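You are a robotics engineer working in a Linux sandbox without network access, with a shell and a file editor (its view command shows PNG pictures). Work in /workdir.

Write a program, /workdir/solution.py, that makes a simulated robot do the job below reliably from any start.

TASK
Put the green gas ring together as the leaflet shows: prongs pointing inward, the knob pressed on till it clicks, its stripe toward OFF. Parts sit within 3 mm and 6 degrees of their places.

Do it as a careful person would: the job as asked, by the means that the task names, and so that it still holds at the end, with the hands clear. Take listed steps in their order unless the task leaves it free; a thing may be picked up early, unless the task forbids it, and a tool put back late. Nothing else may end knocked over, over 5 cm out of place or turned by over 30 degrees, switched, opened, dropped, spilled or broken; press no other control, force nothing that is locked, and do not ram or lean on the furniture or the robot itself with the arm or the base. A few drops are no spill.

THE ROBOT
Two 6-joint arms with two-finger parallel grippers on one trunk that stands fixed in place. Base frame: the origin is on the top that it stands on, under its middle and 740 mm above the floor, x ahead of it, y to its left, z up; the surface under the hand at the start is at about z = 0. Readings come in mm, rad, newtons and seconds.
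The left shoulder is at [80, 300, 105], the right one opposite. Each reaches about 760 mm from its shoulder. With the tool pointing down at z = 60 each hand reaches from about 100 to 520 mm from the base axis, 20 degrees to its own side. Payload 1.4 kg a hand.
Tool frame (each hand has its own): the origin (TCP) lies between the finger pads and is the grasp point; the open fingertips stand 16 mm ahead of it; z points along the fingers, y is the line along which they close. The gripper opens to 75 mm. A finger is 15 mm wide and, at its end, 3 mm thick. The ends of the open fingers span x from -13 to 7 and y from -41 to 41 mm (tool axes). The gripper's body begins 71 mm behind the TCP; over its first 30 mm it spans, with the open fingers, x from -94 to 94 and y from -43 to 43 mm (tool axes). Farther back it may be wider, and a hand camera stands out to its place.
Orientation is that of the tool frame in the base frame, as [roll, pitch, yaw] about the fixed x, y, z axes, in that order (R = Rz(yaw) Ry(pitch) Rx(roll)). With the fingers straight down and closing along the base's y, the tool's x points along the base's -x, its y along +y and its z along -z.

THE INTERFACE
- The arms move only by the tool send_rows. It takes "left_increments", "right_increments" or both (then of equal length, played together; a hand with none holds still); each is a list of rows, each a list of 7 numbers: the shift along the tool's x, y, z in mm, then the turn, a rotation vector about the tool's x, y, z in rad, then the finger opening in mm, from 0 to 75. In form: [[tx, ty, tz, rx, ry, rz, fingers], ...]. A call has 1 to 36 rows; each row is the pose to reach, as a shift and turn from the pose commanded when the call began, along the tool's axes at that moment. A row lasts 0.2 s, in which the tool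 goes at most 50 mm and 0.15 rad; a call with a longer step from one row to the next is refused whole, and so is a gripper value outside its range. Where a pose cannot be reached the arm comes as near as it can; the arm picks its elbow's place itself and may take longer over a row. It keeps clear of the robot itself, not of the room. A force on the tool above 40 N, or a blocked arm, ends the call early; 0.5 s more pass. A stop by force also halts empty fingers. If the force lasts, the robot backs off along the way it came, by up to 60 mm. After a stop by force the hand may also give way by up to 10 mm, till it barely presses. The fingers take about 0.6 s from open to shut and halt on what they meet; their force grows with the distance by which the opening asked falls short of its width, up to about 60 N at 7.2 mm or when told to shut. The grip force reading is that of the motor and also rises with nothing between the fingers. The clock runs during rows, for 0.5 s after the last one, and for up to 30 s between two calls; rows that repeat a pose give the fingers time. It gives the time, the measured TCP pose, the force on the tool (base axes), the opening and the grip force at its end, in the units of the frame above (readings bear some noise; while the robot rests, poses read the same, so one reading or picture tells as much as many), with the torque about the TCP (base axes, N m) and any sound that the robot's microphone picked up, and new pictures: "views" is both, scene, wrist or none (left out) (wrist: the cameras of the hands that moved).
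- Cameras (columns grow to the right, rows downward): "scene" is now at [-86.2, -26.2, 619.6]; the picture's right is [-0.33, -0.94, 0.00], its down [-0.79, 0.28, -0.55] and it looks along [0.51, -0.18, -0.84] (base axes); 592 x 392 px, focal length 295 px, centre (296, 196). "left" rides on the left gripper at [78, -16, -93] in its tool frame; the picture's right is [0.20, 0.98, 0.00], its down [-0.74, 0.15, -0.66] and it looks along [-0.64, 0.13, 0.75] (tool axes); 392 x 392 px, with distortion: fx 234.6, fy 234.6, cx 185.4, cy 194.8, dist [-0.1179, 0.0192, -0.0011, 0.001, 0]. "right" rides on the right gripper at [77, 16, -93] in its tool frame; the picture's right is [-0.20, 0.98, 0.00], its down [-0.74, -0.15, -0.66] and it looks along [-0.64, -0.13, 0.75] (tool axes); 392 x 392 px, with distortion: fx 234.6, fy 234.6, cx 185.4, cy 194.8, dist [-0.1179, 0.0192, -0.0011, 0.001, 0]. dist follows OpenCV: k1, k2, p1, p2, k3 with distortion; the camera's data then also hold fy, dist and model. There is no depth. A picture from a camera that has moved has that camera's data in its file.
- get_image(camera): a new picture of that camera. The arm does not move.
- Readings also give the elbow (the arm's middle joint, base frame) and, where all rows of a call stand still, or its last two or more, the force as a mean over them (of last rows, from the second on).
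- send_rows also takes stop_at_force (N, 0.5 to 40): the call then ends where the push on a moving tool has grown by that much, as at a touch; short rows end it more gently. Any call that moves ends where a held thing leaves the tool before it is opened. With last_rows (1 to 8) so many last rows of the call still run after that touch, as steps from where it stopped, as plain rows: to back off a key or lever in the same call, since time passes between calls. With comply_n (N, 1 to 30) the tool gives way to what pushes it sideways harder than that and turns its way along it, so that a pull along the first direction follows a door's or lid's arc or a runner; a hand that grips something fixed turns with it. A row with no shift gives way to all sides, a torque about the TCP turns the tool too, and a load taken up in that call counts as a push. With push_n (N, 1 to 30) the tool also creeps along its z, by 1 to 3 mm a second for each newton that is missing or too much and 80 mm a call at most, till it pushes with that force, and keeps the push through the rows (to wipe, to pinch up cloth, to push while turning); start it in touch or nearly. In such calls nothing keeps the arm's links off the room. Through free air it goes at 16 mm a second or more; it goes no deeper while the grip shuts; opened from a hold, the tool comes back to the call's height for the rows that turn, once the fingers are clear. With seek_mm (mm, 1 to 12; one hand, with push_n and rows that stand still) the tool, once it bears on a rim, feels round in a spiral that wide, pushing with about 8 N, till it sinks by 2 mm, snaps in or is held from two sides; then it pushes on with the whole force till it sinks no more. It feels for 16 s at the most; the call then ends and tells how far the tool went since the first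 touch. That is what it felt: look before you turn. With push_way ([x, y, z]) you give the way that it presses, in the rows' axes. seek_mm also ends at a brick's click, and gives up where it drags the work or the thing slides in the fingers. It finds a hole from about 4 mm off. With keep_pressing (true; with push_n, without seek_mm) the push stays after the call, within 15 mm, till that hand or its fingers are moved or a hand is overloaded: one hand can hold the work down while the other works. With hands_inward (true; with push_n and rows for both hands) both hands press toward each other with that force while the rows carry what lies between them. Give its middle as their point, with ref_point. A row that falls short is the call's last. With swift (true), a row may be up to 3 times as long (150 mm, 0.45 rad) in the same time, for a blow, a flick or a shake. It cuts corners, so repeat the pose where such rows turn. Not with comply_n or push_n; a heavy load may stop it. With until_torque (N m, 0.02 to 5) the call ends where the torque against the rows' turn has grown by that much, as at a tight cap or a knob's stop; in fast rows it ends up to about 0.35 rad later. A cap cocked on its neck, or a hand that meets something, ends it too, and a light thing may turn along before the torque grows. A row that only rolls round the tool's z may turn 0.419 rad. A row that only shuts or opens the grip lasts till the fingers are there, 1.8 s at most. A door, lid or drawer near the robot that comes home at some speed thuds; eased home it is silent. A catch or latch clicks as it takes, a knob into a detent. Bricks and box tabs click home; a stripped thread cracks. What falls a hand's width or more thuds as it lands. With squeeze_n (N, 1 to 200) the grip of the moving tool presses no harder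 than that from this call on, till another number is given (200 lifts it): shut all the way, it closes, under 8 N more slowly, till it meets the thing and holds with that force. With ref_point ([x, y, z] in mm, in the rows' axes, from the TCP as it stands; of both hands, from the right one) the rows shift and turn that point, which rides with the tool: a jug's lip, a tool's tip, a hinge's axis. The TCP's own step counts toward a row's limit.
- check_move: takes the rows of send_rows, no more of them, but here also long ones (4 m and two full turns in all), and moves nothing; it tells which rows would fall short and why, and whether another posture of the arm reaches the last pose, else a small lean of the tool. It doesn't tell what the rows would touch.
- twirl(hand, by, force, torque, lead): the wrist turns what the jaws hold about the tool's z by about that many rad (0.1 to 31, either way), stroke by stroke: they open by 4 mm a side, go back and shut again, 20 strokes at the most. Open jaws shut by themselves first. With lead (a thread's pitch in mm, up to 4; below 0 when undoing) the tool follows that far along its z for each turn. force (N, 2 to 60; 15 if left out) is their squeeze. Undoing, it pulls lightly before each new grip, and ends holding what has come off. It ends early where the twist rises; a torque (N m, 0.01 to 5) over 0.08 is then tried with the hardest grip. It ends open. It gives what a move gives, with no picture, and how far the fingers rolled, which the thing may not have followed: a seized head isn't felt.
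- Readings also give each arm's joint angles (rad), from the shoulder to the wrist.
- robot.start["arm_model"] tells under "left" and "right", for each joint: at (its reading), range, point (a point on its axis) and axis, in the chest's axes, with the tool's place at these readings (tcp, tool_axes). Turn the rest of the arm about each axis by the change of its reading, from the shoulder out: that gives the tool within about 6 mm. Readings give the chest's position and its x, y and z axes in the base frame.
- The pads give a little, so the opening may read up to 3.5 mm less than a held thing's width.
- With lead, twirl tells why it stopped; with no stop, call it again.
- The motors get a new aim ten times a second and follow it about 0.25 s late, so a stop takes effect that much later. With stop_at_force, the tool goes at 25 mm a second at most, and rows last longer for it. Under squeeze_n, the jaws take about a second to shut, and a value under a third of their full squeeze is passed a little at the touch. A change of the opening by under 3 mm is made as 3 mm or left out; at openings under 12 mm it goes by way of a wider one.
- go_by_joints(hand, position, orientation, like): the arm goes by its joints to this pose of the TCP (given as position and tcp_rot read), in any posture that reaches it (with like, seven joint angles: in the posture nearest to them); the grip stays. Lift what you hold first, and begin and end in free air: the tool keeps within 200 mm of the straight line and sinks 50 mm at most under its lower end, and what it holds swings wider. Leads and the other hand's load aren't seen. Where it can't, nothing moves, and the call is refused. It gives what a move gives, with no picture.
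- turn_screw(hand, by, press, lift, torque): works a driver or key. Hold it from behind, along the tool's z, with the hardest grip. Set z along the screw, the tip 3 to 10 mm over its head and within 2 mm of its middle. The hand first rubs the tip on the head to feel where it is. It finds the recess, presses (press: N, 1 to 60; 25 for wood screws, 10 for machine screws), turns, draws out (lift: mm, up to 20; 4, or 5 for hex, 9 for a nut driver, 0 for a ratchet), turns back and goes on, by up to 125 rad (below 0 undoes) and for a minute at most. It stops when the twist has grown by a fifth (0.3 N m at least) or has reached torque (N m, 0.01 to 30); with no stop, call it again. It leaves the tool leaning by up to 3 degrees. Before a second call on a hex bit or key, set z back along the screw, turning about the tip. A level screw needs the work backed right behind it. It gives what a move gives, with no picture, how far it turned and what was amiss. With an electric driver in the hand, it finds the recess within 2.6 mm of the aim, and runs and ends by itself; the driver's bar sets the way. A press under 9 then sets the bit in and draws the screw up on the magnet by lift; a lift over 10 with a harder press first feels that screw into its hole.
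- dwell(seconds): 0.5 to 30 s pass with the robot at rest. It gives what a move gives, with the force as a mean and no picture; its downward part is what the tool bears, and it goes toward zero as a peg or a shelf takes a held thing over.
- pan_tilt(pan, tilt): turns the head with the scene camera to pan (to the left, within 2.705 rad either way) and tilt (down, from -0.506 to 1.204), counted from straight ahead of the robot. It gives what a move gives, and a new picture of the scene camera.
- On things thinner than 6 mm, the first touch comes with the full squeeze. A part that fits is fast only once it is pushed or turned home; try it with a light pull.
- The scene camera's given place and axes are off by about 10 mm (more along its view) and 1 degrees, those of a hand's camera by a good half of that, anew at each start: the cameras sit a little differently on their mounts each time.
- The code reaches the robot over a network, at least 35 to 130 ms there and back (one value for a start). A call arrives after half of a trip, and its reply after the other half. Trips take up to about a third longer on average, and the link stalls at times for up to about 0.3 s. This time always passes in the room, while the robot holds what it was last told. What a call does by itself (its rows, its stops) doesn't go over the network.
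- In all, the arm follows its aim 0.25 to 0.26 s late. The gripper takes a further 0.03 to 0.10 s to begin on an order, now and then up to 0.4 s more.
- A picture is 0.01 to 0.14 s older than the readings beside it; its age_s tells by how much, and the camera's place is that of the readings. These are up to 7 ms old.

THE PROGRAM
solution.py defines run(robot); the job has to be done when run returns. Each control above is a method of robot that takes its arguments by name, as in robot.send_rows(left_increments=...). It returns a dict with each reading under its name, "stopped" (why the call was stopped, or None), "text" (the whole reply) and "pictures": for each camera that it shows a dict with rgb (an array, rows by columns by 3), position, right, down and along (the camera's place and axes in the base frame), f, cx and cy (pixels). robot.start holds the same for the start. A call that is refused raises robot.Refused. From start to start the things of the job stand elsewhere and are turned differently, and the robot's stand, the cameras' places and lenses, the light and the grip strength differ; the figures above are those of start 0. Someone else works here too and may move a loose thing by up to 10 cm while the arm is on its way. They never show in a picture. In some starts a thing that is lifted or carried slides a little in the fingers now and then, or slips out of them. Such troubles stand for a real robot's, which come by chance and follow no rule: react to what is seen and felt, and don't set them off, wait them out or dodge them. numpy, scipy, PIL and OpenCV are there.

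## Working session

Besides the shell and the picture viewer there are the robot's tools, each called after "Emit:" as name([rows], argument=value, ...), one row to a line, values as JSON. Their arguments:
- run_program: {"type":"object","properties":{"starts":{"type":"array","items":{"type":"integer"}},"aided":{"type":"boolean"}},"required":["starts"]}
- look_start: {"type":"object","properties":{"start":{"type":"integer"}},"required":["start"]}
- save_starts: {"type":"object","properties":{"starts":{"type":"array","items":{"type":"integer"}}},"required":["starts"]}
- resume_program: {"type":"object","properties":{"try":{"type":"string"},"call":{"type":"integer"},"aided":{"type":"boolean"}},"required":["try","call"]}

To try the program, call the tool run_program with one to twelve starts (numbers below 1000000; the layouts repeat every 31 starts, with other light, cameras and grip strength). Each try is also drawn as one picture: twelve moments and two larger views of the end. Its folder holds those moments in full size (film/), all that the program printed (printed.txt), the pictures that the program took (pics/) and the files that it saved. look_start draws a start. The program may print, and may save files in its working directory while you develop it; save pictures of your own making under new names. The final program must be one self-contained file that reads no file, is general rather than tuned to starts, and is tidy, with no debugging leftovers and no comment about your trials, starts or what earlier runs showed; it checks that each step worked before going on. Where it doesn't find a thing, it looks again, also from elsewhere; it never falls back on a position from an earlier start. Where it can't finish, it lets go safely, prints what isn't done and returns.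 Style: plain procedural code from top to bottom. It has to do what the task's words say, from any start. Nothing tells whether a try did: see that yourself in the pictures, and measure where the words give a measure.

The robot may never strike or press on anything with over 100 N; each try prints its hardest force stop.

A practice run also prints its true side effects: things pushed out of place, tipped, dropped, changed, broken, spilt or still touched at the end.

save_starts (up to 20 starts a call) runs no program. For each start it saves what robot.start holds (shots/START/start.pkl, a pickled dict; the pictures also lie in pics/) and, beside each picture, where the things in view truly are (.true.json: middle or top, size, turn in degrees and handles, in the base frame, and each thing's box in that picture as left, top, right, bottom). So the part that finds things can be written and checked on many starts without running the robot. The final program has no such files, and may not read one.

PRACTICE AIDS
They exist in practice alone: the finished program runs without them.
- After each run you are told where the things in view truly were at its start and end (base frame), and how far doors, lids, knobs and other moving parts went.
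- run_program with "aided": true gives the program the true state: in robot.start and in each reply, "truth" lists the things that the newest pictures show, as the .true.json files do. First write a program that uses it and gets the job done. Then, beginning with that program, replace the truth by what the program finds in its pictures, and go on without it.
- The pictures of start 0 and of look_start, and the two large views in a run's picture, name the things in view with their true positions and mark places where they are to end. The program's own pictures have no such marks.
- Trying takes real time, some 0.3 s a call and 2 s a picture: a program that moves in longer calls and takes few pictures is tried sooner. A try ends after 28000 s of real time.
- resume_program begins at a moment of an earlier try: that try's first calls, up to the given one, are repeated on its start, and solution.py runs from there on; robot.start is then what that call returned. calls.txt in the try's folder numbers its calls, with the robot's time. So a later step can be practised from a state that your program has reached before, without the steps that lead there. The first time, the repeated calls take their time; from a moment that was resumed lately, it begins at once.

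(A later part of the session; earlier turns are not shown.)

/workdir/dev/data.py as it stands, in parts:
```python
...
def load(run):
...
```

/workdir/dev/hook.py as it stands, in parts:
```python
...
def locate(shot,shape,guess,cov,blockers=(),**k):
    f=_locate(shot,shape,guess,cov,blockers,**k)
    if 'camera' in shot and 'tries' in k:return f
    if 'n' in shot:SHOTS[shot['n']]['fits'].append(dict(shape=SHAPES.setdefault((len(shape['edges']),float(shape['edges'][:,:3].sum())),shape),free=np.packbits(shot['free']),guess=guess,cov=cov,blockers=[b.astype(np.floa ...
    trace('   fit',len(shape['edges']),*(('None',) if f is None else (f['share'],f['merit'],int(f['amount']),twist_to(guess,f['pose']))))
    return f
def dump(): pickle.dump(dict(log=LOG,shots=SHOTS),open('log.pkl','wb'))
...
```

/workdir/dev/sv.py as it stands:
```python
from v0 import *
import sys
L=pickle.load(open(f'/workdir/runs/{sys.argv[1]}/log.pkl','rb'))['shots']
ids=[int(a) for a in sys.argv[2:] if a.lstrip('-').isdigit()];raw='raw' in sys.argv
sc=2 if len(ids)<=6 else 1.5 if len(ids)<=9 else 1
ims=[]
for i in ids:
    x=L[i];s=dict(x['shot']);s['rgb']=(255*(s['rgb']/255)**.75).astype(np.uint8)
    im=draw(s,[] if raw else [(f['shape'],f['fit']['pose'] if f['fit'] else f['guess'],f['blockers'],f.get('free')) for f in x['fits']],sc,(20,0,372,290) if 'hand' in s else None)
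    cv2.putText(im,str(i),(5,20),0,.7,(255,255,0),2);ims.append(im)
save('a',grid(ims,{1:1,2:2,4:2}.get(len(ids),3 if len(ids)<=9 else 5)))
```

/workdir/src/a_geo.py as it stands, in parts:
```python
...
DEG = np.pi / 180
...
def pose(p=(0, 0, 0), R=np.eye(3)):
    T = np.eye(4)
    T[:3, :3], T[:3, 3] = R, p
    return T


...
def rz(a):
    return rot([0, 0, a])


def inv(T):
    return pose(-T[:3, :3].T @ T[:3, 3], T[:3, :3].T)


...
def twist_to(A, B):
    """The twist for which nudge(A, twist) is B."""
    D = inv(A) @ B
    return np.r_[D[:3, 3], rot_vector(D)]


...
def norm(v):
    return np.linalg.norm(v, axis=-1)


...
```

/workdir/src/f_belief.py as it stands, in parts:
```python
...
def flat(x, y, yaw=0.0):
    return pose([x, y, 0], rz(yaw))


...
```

```bash
cd /workdir/dev; cat > q12.py <<'E'
from v0 import *
S=pickle.load(open(f'/workdir/runs/027_start5/log.pkl','rb'))['shots']
T=flat(274,442,-3*DEG)@pose([8,0,0])
for n in range(97,119):
    s=S[n];U=inv(T)@s['tool']
    print(n,s['t'],U[:3,3].round(),U[:3,0].round(2),U[:3,2].round(2),[(x['centre'],x.get('tilt')) for x in s['truth'] if 'prong' in x['name'] and abs(x['centre'][0]-232)<6 and abs(x['centre'][1]-397)<6])
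E
python3 q12.py; grep -n "" ../runs/027_start5/calls.txt | sed -n 345,395p | cut -c1-130;  python3 sv.py 027_start5 100 101 102 106 107 108 raw
```

```text
97 670.9 [-69.  57. 173.] [-0.7   0.71 -0.01] [ 0.01 -0.01 -1.  ] [([231.0, 395.0, 90.0], 0)]
98 675.9 [-69.  59. 133.] [-0.71  0.71 -0.02] [ 0.01 -0.02 -1.  ] [([231.0, 395.0, 90.0], 0)]
99 680.2 [-68.  59. 119.] [-0.7   0.71 -0.02] [ 0.01 -0.02 -1.  ] [([231.0, 395.0, 90.0], 0)]
100 694.4 [-69.  61. 145.] [-0.71  0.71 -0.01] [ 0.01 -0.01 -1.  ] [([231.0, 395.0, 90.0], 0)]
101 698.3 [-108.   48.  162.] [-0.83 -0.48 -0.27] [ 0.3   0.03 -0.95] [([231.0, 395.0, 90.0], 0)]
102 705.3 [ -72. -244.   96.] [-0.88 -0.48  0.  ] [ 0.   -0.01 -1.  ] [([231.0, 395.0, 90.0], 0)]
103 717.8 [ -71. -242.   59.] [-0.88 -0.48 -0.  ] [ 0. -0. -1.] [([231.0, 395.0, 90.0], 0)]
104 721.2 [ -71. -242.   30.] [-0.88 -0.48 -0.  ] [ 0.01 -0.   -1.  ] [([231.0, 395.0, 90.0], 0)]
105 725.4 [ -70. -242.   55.] [-0.88 -0.48  0.  ] [-0. -0. -1.] [([231.0, 395.0, 90.0], 0)]
106 733.6 [-120.   -2.  141.] [ 1.    0.   -0.04] [-0.04  0.01 -1.  ] [([231.0, 395.0, 90.0], 0)]
107 738.3 [-118.   -4.  119.] [ 1.    0.   -0.03] [-0.03  0.   -1.  ] [([231.0, 395.0, 90.0], 0)]
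108 742.8 [-118.   -3.  105.] [ 1.   -0.   -0.03] [-0.03 -0.   -1.  ] [([231.0, 395.0, 90.0], 0)]
109 769.6 [-11. -31. 173.] [-0.74 -0.62 -0.26] [ 0.06  0.32 -0.95] [([231.0, 396.0, 90.0], 0)]
110 773.5 [-96. -92. 166.] [-0.85 -0.42 -0.32] [ 0.25  0.22 -0.94] [([231.0, 396.0, 90.0], 0)]
111 779.6 [ -78. -125.  111.] [0.18 0.75 0.63] [ 0.09  0.63 -0.77] [([231.0, 396.0, 90.0], 0)]
112 787.5 [-63. -75. 141.] [-0.93 -0.37 -0.06] [ 0.08 -0.04 -1.  ] [([231.0, 399.0, 89.0], 7)]
113 791.0 [-77. -93. 142.] [-0.75  0.66  0.01] [ 0.2   0.24 -0.95] [([231.0, 398.0, 89.0], 6)]
114 794.6 [  69. -216.   92.] [ 0.12  0.99 -0.02] [-0.14 -0.01 -0.99] [([231.0, 398.0, 89.0], 6)]
115 799.3 [  65. -216.   92.] [-0.99  0.12 -0.1 ] [ 0.11  0.12 -0.99] [([231.0, 398.0, 89.0], 6)]
116 804.5 [  62. -248.   99.] [ 0.47  0.88 -0.09] [-0.07 -0.06 -1.  ] [([231.0, 398.0, 89.0], 6)]
117 809.0 [  52. -248.  101.] [-0.91  0.37 -0.17] [ 0.16 -0.04 -0.99] [([231.0, 398.0, 89.0], 6)]
118 811.2 [  58. -284.  104.] [-0.99  0.12 -0.1 ] [ 0.1  -0.01 -0.99] [([231.0, 398.0, 89.0], 6)]
345:345 665.8 s check_move
346:346 670.9 s send_rows
347:347 671.0 s get_image
348:348 675.9 s send_rows
349:349 675.9 s get_image
350:350 680.2 s send_rows
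351:351 680.2 s get_image
352:352 685.0 s send_rows
353:353 689.5 s send_rows
354:354 691.1 s send_rows
355:355 694.4 s send_rows
356:356 694.5 s get_image
357:357 695.1 s check_move
358:358 698.3 s send_rows
359:359 698.3 s get_image
360:360 701.0 s send_rows
361:361 701.0 s check_move
362:362 701.1 s check_move
363:363 701.1 s check_move
364:364 705.3 s send_rows
365:365 705.4 s get_image
366:366 709.8 s send_rows
367:367 713.8 s send_rows
368:368 717.8 s send_rows
369:369 717.8 s get_image
370:370 720.2 s send_rows
371:371 721.2 s send_rows
372:372 721.2 s get_image
373:373 722.9 s send_rows
374:374 725.4 s send_rows
375:375 725.5 s get_image
376:376 726.0 s check_move
377:377 726.1 s check_move
378:378 730.8 s send_rows
379:379 733.6 s send_rows
380:380 733.6 s get_image
381:381 738.3 s send_rows
382:382 738.3 s get_image
383:383 742.8 s send_rows
384:384 742.8 s get_image
385:385 747.5 s send_rows
386:386 750.3 s send_rows
387:387 758.4 s send_rows
388:388 759.2 s go_by_joints
389:389 760.7 s send_rows
390:390 763.1 s send_rows
391:391 763.5 s check_move
392:392 767.4 s send_rows
393:393 769.6 s send_rows
394:394 769.6 s get_image
395:395 771.5 s check_move
```

View /workdir/v/a.png

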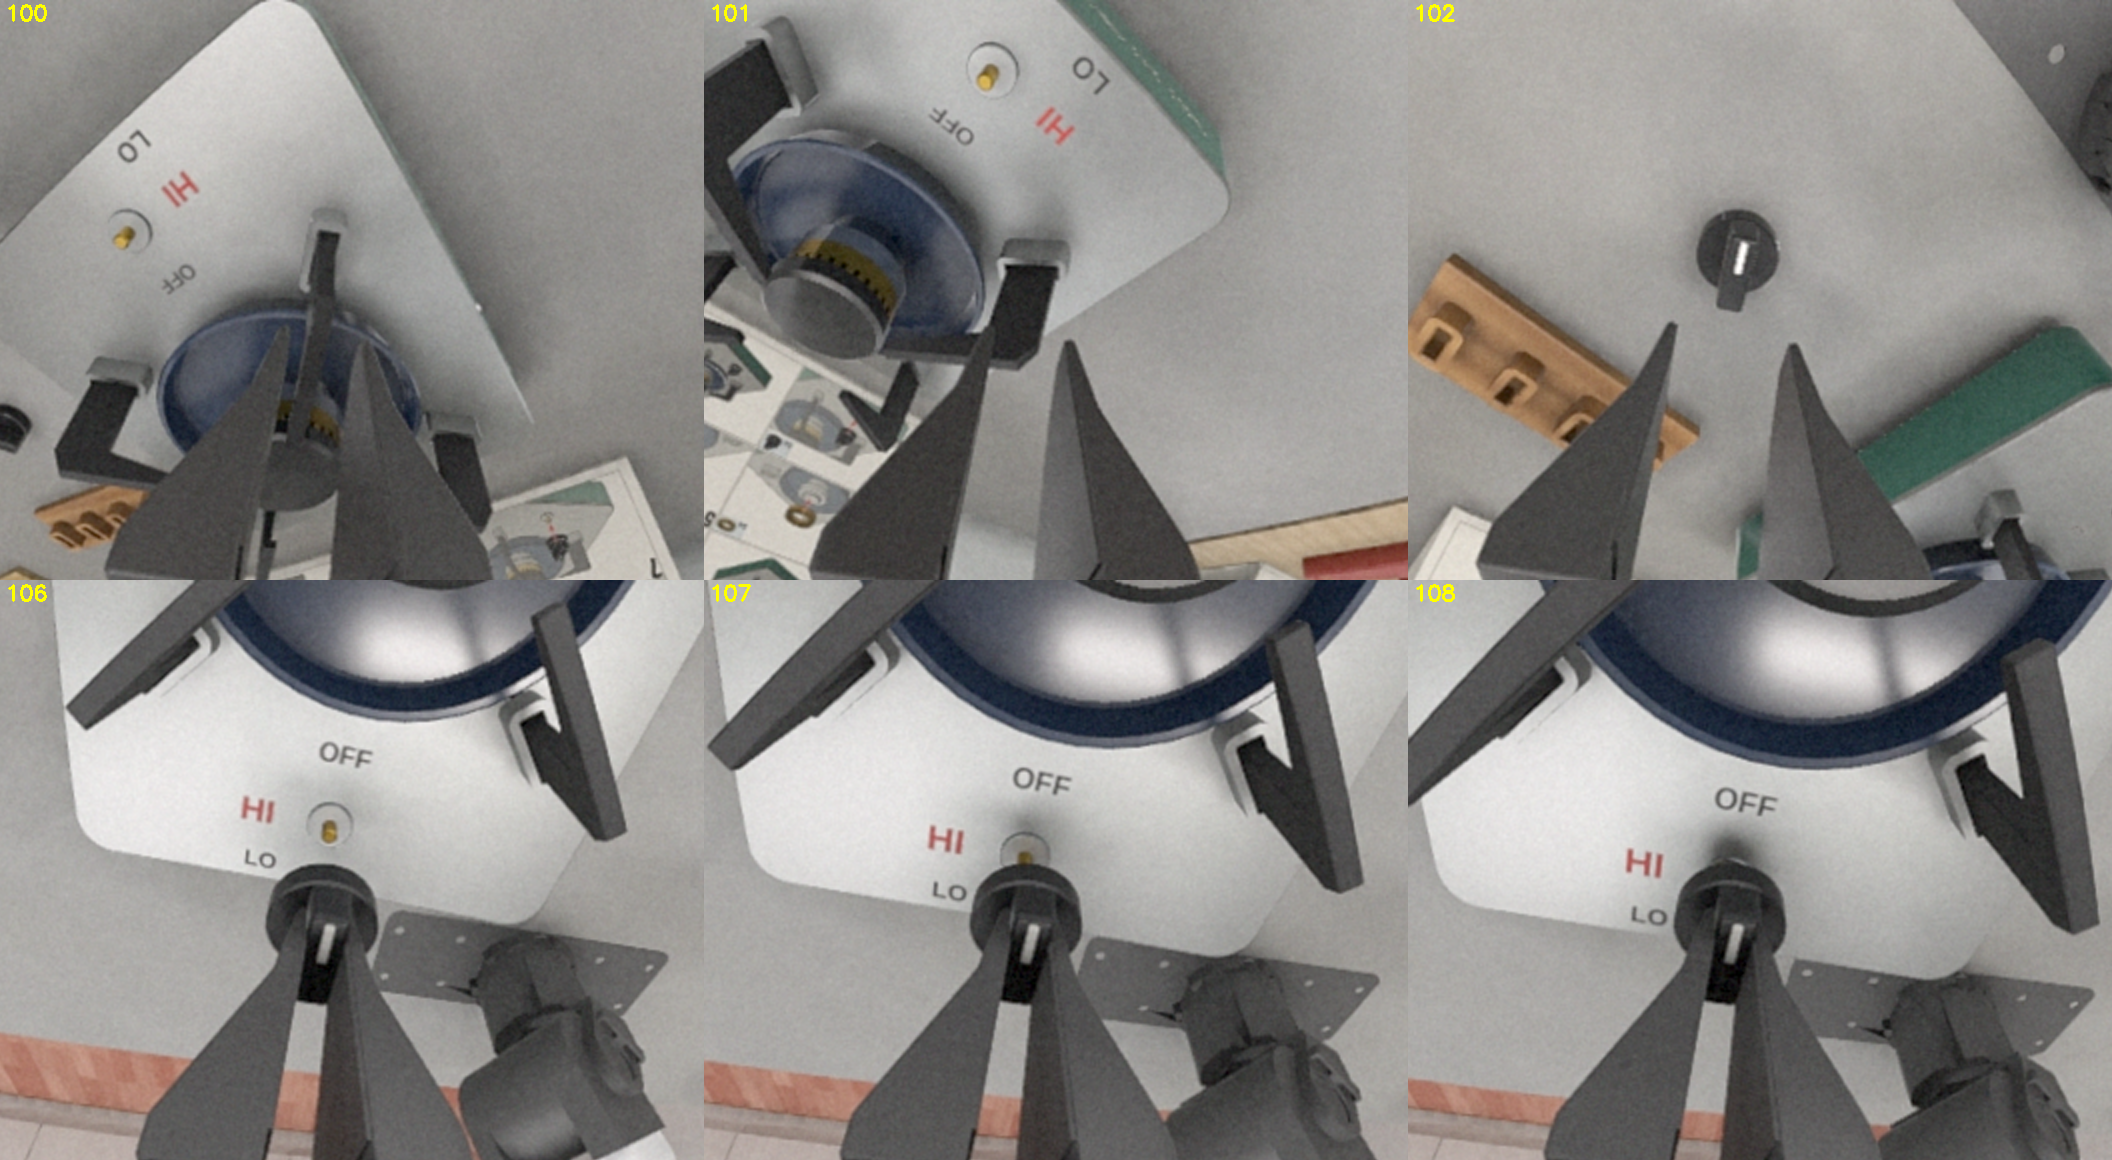

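```bash
cd /workdir/dev; cat > q13.py <<'E'
from v0 import *
import sys
MX=[(1,0,0),(0,0,1),(-.7,0,1.7),(-.5,-.5,2),(-1,-.5,2.5)]
R=[];A=[]
for run in sorted(glob.glob('/workdir/runs/027*'))[int(sys.argv[1])::2]:
    S=pickle.load(open(f'{run}/log.pkl','rb'))['shots']
    for n,s in enumerate(S):
        for f in s['fits']:
            if len(f['shape']['edges'])==351 and len(f['blockers']) and f['fit'] and not s['held'] and (f['C']@f['guess'])[2,3]>40 and f['fit']['amount']>25:
                shot=dict(s['shot']);shot['free']=np.unpackbits(f['free'])[:shot['free'].size].reshape(shot['free'].shape)>0
                G=[locate(shot,dict(f['shape'],mix=m),f['guess'],f['cov'],f['blockers']) for m in MX]
                R.append([g['share'] for g in G]+[norm(twist_to(f['guess'],g['pose'])[3:5])/DEG for g in G]+[np.abs(twist_to(f['guess'],g['pose'])[:3]).max() for g in G])
                # absent: the same prong a little round the burner
                U=f['guess']@pose([88.3,0,0],rz(.5))@pose([-88.3,0,0])
                G=[locate(shot,dict(f['shape'],mix=m),U,f['cov'],f['blockers']) for m in MX]
                if all(g and g['amount']>25 for g in G):A.append([g['share'] for g in G])
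pickle.dump((R,A),open(f'pl{sys.argv[1]}.pkl','wb'))
E
export OMP_NUM_THREADS=1 OPENBLAS_NUM_THREADS=1; python3 q13.py 0 & python3 q13.py 1; wait; python3 - <<'E'
import pickle,numpy as np
np.set_printoptions(precision=2,suppress=True,linewidth=200)
a,b=[pickle.load(open(f'/workdir/dev/pl{k}.pkl','rb')) for k in (0,1)]
R=np.array(a[0]+b[0]);A=np.array(a[1]+b[1]);print(len(R),len(A))
print(np.percentile(R,[0,5,25,50,90,97,100],axis=0));print(np.percentile(A,[50,90,97,100],axis=0))
E
```

```text
139 137
[[ 0.09  0.09  0.1   0.1   0.11  0.02  0.07  0.07  0.04  0.04  0.05  0.03  0.11  0.15  0.05]
 [ 0.23  0.22  0.24  0.24  0.29  0.17  0.14  0.16  0.14  0.15  0.23  0.24  0.2   0.23  0.21]
 [ 0.35  0.37  0.39  0.4   0.4   0.33  0.33  0.33  0.33  0.34  0.46  0.42  0.4   0.43  0.42]
 [ 0.52  0.52  0.54  0.53  0.56  0.62  0.63  0.64  0.69  0.69  0.79  0.7   0.74  0.78  0.76]
 [ 0.77  0.78  0.79  0.79  0.8   4.55  3.72  3.73  3.92  4.09  2.45  2.25  2.34  2.31  2.51]
 [ 0.83  0.84  0.84  0.84  0.84  6.97  7.12  6.21  6.76  5.98  3.26  3.19  4.13  3.5   5.43]
 [ 0.88  0.88  0.88  0.88  0.88 10.74  9.19  7.07  8.81  8.2   5.46  4.46  6.22  5.32  7.95]]
[[0.13 0.13 0.14 0.14 0.15]
 [0.21 0.21 0.22 0.22 0.22]
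 [0.26 0.26 0.29 0.29 0.28]
 [0.46 0.44 0.44 0.47 0.47]]
```

```bash
cd /workdir; wc -l src/*.py; ls dev; ls -d 0*_* runs/* tries/* 2>/dev/null | tail -30
```

```text
   88 src/a_geo.py
   56 src/b_arm.py
   68 src/c_mesh.py
   89 src/d_shapes.py
  237 src/e_fit.py
   99 src/f_belief.py
   91 src/g_room.py
  236 src/h_move.py
  199 src/j_plan.py
  100 src/k_a_prong.py
  345 src/k_hand.py
  284 src/l_find.py
  152 src/m_run.py
 2044 total
build.py
cal1.py
cal2.py
data.py
de1.py
de2.py
de3.py
de4.py
de5.py
de6.py
e1.py
e2.py
e26.py
e27.py
e28.py
e29.py
e3.py
e4.py
e5.py
e6.py
ed.py
fi0.py
fi1.py
h1.py
h2.py
h2_0.pkl
h2_1.pkl
h3.py
h4.py
h5.py
h6.py
h7.py
held.pkl
hook.py
k1.py
k2.py
k3.py
k4.py
k5.py
k6.py
kn.pkl
kn1.py
kn2.py
kn3.py
kn4.py
lay.py
lint.py
m2.py
mkh.py
mont.py
o0.txt
o1.txt
pa1.pkl
pa1.py
pa2.py
pl0.pkl
pl1.pkl
pr1.py
pv.py
q1.py
q10.py
q11.py
q12.py
q13.py
q2.py
q3.py
q4.py
q5.py
q6.py
q7.py
q8.py
q9.py
sc1.py
sc2.py
src_bak3
src_bak4
src_bak5
src_bak6
st1.py
st2.py
st3.py
sum.py
sum.sh
sv.py
t1.py
t2.py
t3.py
t4.py
t5.py
t6.py
t7.py
tr.sh
tx.py
v0.py
x_base.py
x_kin.py
x_look.py
xl.py
zv.py
zw.py
runs/024_start34
runs/024_start48
runs/025_start32
runs/025_start34
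runs/025_start47
runs/025_start48
runs/025_start57
runs/025_start65
runs/025_start70
runs/025_start79
runs/026_start13
runs/026_start19
runs/026_start32
runs/026_start34
runs/026_start47
runs/026_start48
runs/026_start57
runs/026_start70
runs/027_start11
runs/027_start14
runs/027_start15
runs/027_start2
runs/027_start20
runs/027_start23
runs/027_start5
runs/027_start6
runs/027_start65
runs/027_start70
runs/027_start79
runs/027_start9
```

```bash
cd /workdir; cat src/a_geo.py src/b_arm.py src/d_shapes.py
```

```text
from contextlib import suppress

import cv2
import numpy as np
from scipy.ndimage import gaussian_filter, map_coordinates, maximum_filter
from scipy.sparse.csgraph import dijkstra
from scipy.spatial.transform import Rotation

# ---------------------------------------------------------------------------
# Poses: 4 x 4 matrices, mm and rad
# ---------------------------------------------------------------------------

DEG = np.pi / 180
UP = np.array([0.0, 0.0, 1.0])


def rot(vector):
    return cv2.Rodrigues(np.array(vector, float))[0]


def rot_vector(R):
    return Rotation.from_matrix(R[:3, :3]).as_rotvec()


def pose(p=(0, 0, 0), R=np.eye(3)):
    T = np.eye(4)
    T[:3, :3], T[:3, 3] = R, p
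    return T


def rx(a):
    return rot([a, 0, 0])


def ry(a):
    return rot([0, a, 0])


def rz(a):
    return rot([0, 0, a])


def inv(T):
    return pose(-T[:3, :3].T @ T[:3, 3], T[:3, :3].T)


def apply(T, points):
    return np.asarray(points, float) @ T[:3, :3].T + T[:3, 3]


def nudge(T, twist):
    """T shifted and turned along its own axes."""
    return T @ pose(twist[:3], rot(twist[3:]))


def twist_to(A, B):
    """The twist for which nudge(A, twist) is B."""
    D = inv(A) @ B
    return np.r_[D[:3, 3], rot_vector(D)]


def adjoint(T):
    """Turns a twist about T's own frame into one about the frame that T is given in."""
    R = T[:3, :3]
    return np.block([[R, np.cross(T[:3, 3], R.T).T], [np.zeros((3, 3)), R]])


def spread(x, y, z, about_x, about_y, about_z):
    """A covariance from standard deviations in mm and degrees."""
    return np.diag(np.array([x, y, z, about_x * DEG, about_y * DEG, about_z * DEG]) ** 2)


def yaw_of(T):
    return np.arctan2(T[1, 0], T[0, 0])


def wrap(a):
    return (a + np.pi) % (2 * np.pi) - np.pi


def norm(v):
    return np.linalg.norm(v, axis=-1)


def unit(v):
    return v / (norm(v)[..., None] + 1e-12)


# ---------------------------------------------------------------------------
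# The arms
# ---------------------------------------------------------------------------

SIDE = {"left": 1, "right": -1}
UPPER_ARM, FOREARM, ELBOW_BEND, WRIST, HAND, CRANK = 264.0, 252.24, 0.2402, 74.0, 166.2, 44.0
LOWEST = np.array([-2.583, -1.535, 0.33, -1.535, 0.035, -2.059])
HIGHEST = np.array([3.019, 2.059, 3.054, 1.535, 3.106, 2.059])
DOWN = np.diag([-1.0, 1.0, -1.0])


def other(hand):
    return "left" if hand == "right" else "right"


def foot(hand):
    return np.array([60.0, 300.0 * SIDE[hand], 105.0])


def links(hand, q):
    """The shoulder, elbow, wrist and roll joint, and the tool's pose."""
    s = SIDE[hand]
    A = rz(-s * q[0])
    shoulder = foot(hand) + 20 * A[:, 0]
    elbow = shoulder + UPPER_ARM * A @ ry(q[1]) @ UP
    wrist = elbow + FOREARM * A @ ry(q[1] + q[2] - ELBOW_BEND) @ UP
    R = A @ ry(q[1] + q[2] + q[3])
    roller = wrist + WRIST * R[:, 2]
    R = R @ rx(s * (np.pi / 2 - q[4])) @ rz(-s * q[5])
    return np.array([shoulder, elbow, wrist, roller]), pose(roller + R @ [CRANK, 0, HAND], R)


def forward(hand, q):
    return links(hand, q)[1]


def inverse(hand, T):
    """Joint angles for a tool pose; beyond the arm's length the elbow's angle falls below its range."""
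    s = SIDE[hand]
    W = apply(T, [-CRANK, 0, -HAND]) - foot(hand)
    bearing = np.arctan2(W[1], W[0])
    M = rz(-bearing) @ T[:3, :3]
    pitch = np.arctan2(M[0, 2], M[2, 2]) % (2 * np.pi)
    r, z = norm(W[:2]) - 20 - WRIST * np.sin(pitch), W[2] - WRIST * np.cos(pitch)
    c = (r * r + z * z - UPPER_ARM ** 2 - FOREARM ** 2) / (2 * UPPER_ARM * FOREARM)
    bend = np.arccos(np.clip(c, -1, 1))
    shoulder = np.arctan2(r, z) - np.arctan2(FOREARM * np.sin(bend), UPPER_ARM + FOREARM * np.cos(bend))
    return np.array([-s * bearing, shoulder, bend + ELBOW_BEND, pitch - shoulder - bend - ELBOW_BEND,
                     np.pi / 2 + s * np.arcsin(np.clip(M[1, 2], -1, 1)), -s * np.arctan2(M[1, 0], M[1, 1])])


def leeway(q):
    """How far the joints are from their limits, and the arm from its full length."""
    return min((q - LOWEST).min(), (HIGHEST - q).min(), 1.7 * (1 - np.cos((q[2] - ELBOW_BEND) / 2)))


FINGER = [(-62, 7, -72, 26, 4), (-47, 7, -62, 22.6, 3.2), (-11, 7, -28.7, 7.5, 0.85), (16, 7, -5.2, 2.8, 0)]


def fingers_shape(opening):
    """Each row of FINGER is a section: z, front x, back x, and the outer and inner y from the pad."""
    loops = [[(front, inner, z), (front, outer, z), (back, min(outer, inner + 3), z), (back, inner, z)]
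             for z, front, back, outer, inner in FINGER]
    loops = np.array(loops + [[(0, 1.5, 16)] * 4]) + [0, opening / 2, 0]
    return joined([loft(side, [-1] * 4, [0, 0.5, 1, 1, 0]) for side in (loops, loops[:, ::-1] * [1, -1, 1])],
                  mix=GREY, plain=True)


GREY = (0.33, 0.34, 0.33)
PLATE_TOP, SOCKET_DEPTH, SPINDLE_X, LEAFLET_LEAN = 57.4, 14.1, -112.4, 0.468
SOCKETS = [pose(R=rz(a * DEG)) @ pose([88.3, 0, 0]) for a in (45, -45, 135, -135)]


def stove_shape():
    plate = loft([oblong(-143.1, 103, 103, z, 14.8, 5) for z in (8, PLATE_TOP)] + [level(np.zeros((24, 2)), PLATE_TOP)],
                 [0, 0], [0, 0.5, 0], 4)
    socket = loft([oblong(-15.2, 15.2, 7, PLATE_TOP, 2.5, 2), oblong(-15.2, 15.2, 7, 70.7, 2.5, 2),
                   oblong(-11.7, 11.7, 3.43, 70.7, 0.3, 2), oblong(-11.7, 11.7, 3.43, PLATE_TOP, 0.3, 2)],
                  [0, 0, -1], [0, 0.3, 1, 0])
    collar = turned([(20, PLATE_TOP, 0, 0), (20, 74, 0.3, 0), (12.8, 74, 1, -1), (12.8, PLATE_TOP, 0, 0)])
    boss = turned([(8.3, PLATE_TOP, 0, 0), (8.3, 60.4, 0.5, 0), (0, 60.4, 0, 0)], 24)
    spindle = turned([(2.93, 60.4, 1, -1), (2.93, 68.9, 1, -1), (0, 68.9, 0, 0)], 16)
    return joined([plate, collar, moved(joined([boss, spindle]), pose([SPINDLE_X, 0, 0]))]
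                  + [moved(socket, T) for T in SOCKETS], mix=(0.1, 0.3, 0.6))


def dish_shape():
    return joined([turned([(60.3, 0, 0.5, -1), (66, 16.5, 1, -1), (62.5, 19, 0.5, -1), (58.85, 3.2, 0.3, -1),
                           (20.2, 0.8, 1, -1), (20.2, 0, 1, -1)], 64)], mix=(1, 0, 0))


def head_shape():
    return joined([turned([(12.3, 0, 0.3, 0), (12.3, 14.1, 0, 0), (27, 14.1, 0.5, 0), (27, 25, 1, 0), (18.1, 25, 0.5, 0),
                           (18.1, 31, 0.5, 0), (15.2, 31, 1, -1), (8.8, 20, 0.3, -2), (8.8, 0, 0, 0)])], mix=GREY)


def ring_shape():
    return joined([turned([(27, 0, 1, -1), (27, 13.4, 1, -1), (18.7, 13.4, 1, -1), (18.7, 0, 1, -1)])],
                  mix=(-0.5, -0.5, 1), plain=True)


def cap_shape():
    return joined([turned([(18, 0, 0.3, -1), (18, 6.7, 0, -1), (28.5, 6.7, 1, -1), (28.5, 14.7, 1, -1),
                           (26.2, 17, 1, -1), (0, 17, 0, -1)])], mix=GREY)


def knob_shape():
    """The white stripe lies on the +x half of the fin. Disc and fin have rounded upper edges."""
    rounding = [(1 - np.cos(a), 1 - np.sin(a)) for a in np.linspace(0, np.pi / 2, 4)]
    disc = turned([(16.8, 0, 1, -1)] + [(16.8 - 1.5 * a, 11.2 - 1.5 * b, 1, -1) for a, b in rounding] + [(0, 11.2, 0, -1)], 32)
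    sections = [(0, 11.2)] + [(1.8 * a, 26.9 - 1.8 * b) for a, b in rounding]
    fin = loft([oblong(inset - 16.4, 16.4 - inset, 5.2 - inset, z, 1.9 - inset, 3) for inset, z in sections]
               + [oblong(1.7, 14.7, 1.5, 26.9, 0.01, 3), level(np.tile([8.2, 0], (16, 1)), 26.9)],
               [-1] * 5 + [1], [0, 1, 1, 1, 1, 1.5, 0], 1.5)
    return joined([disc, fin], mix=GREY)


PRONG_OUTLINE = np.array([(-10.8, 0), (10.8, 0), (10.8, 55), (51.1, 63.8), (51.1, 68), (-4.6, 68), (-10.8, 57.8)])


def prong_shape():
    """The leg stands on the origin and the arm points along +x."""
    spine = np.array([(0, 8), (0, 8), (2, 60), (47, 66), (47, 66), (2, 60), (2, 60)])
    plate = loft([level(spine, -2.95), level(PRONG_OUTLINE, -2.95), level(PRONG_OUTLINE, 2.95), level(spine, 2.95)],
                 [-1, -1, -1], [0, 1, 1, 0])
    return joined([moved(plate, pose(R=rx(np.pi / 2)))], mix=(1, 0, 0))


SLOT_PITCH = 40
SLOTS = [pose([0, k * SLOT_PITCH, 10]) for k in (1.5, 0.5, -0.5, -1.5)]


def rack_shape():
    board = loft([oblong(-33.4, 33.4, 77.1, z) for z in (0, 8.8)] + [level(np.zeros((8, 2)), 8.8)], [0, 0], [0.3, 0.5, 0], 3)
    holder = loft([oblong(-16.2, 16.2, 8.6, z, 2.5, 2) for z in (-1.2, 14)]
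                  + [oblong(-12, 12, 4, z, 0.3, 2) for z in (14, 0)], [0, 0, -1], [0, 0.2, 0.2, 0])
    return joined([board] + [moved(holder, T) for T in SLOTS], mix=(1, 0, 0))


def leaflet_shape():
    """The sheet's lower edge lies on the y axis, and the sheet leans toward +x."""
    sheet = loft([oblong(0, 297, 210, 0), oblong(0, 297, 210, 0.5), level(np.tile([150, 0], (8, 1)), 0.5)], [0, 0], [0, 1, 0], 8)
    return joined([moved(sheet, pose(R=ry(LEAFLET_LEAN - np.pi / 2)))], mix=GREY)
```

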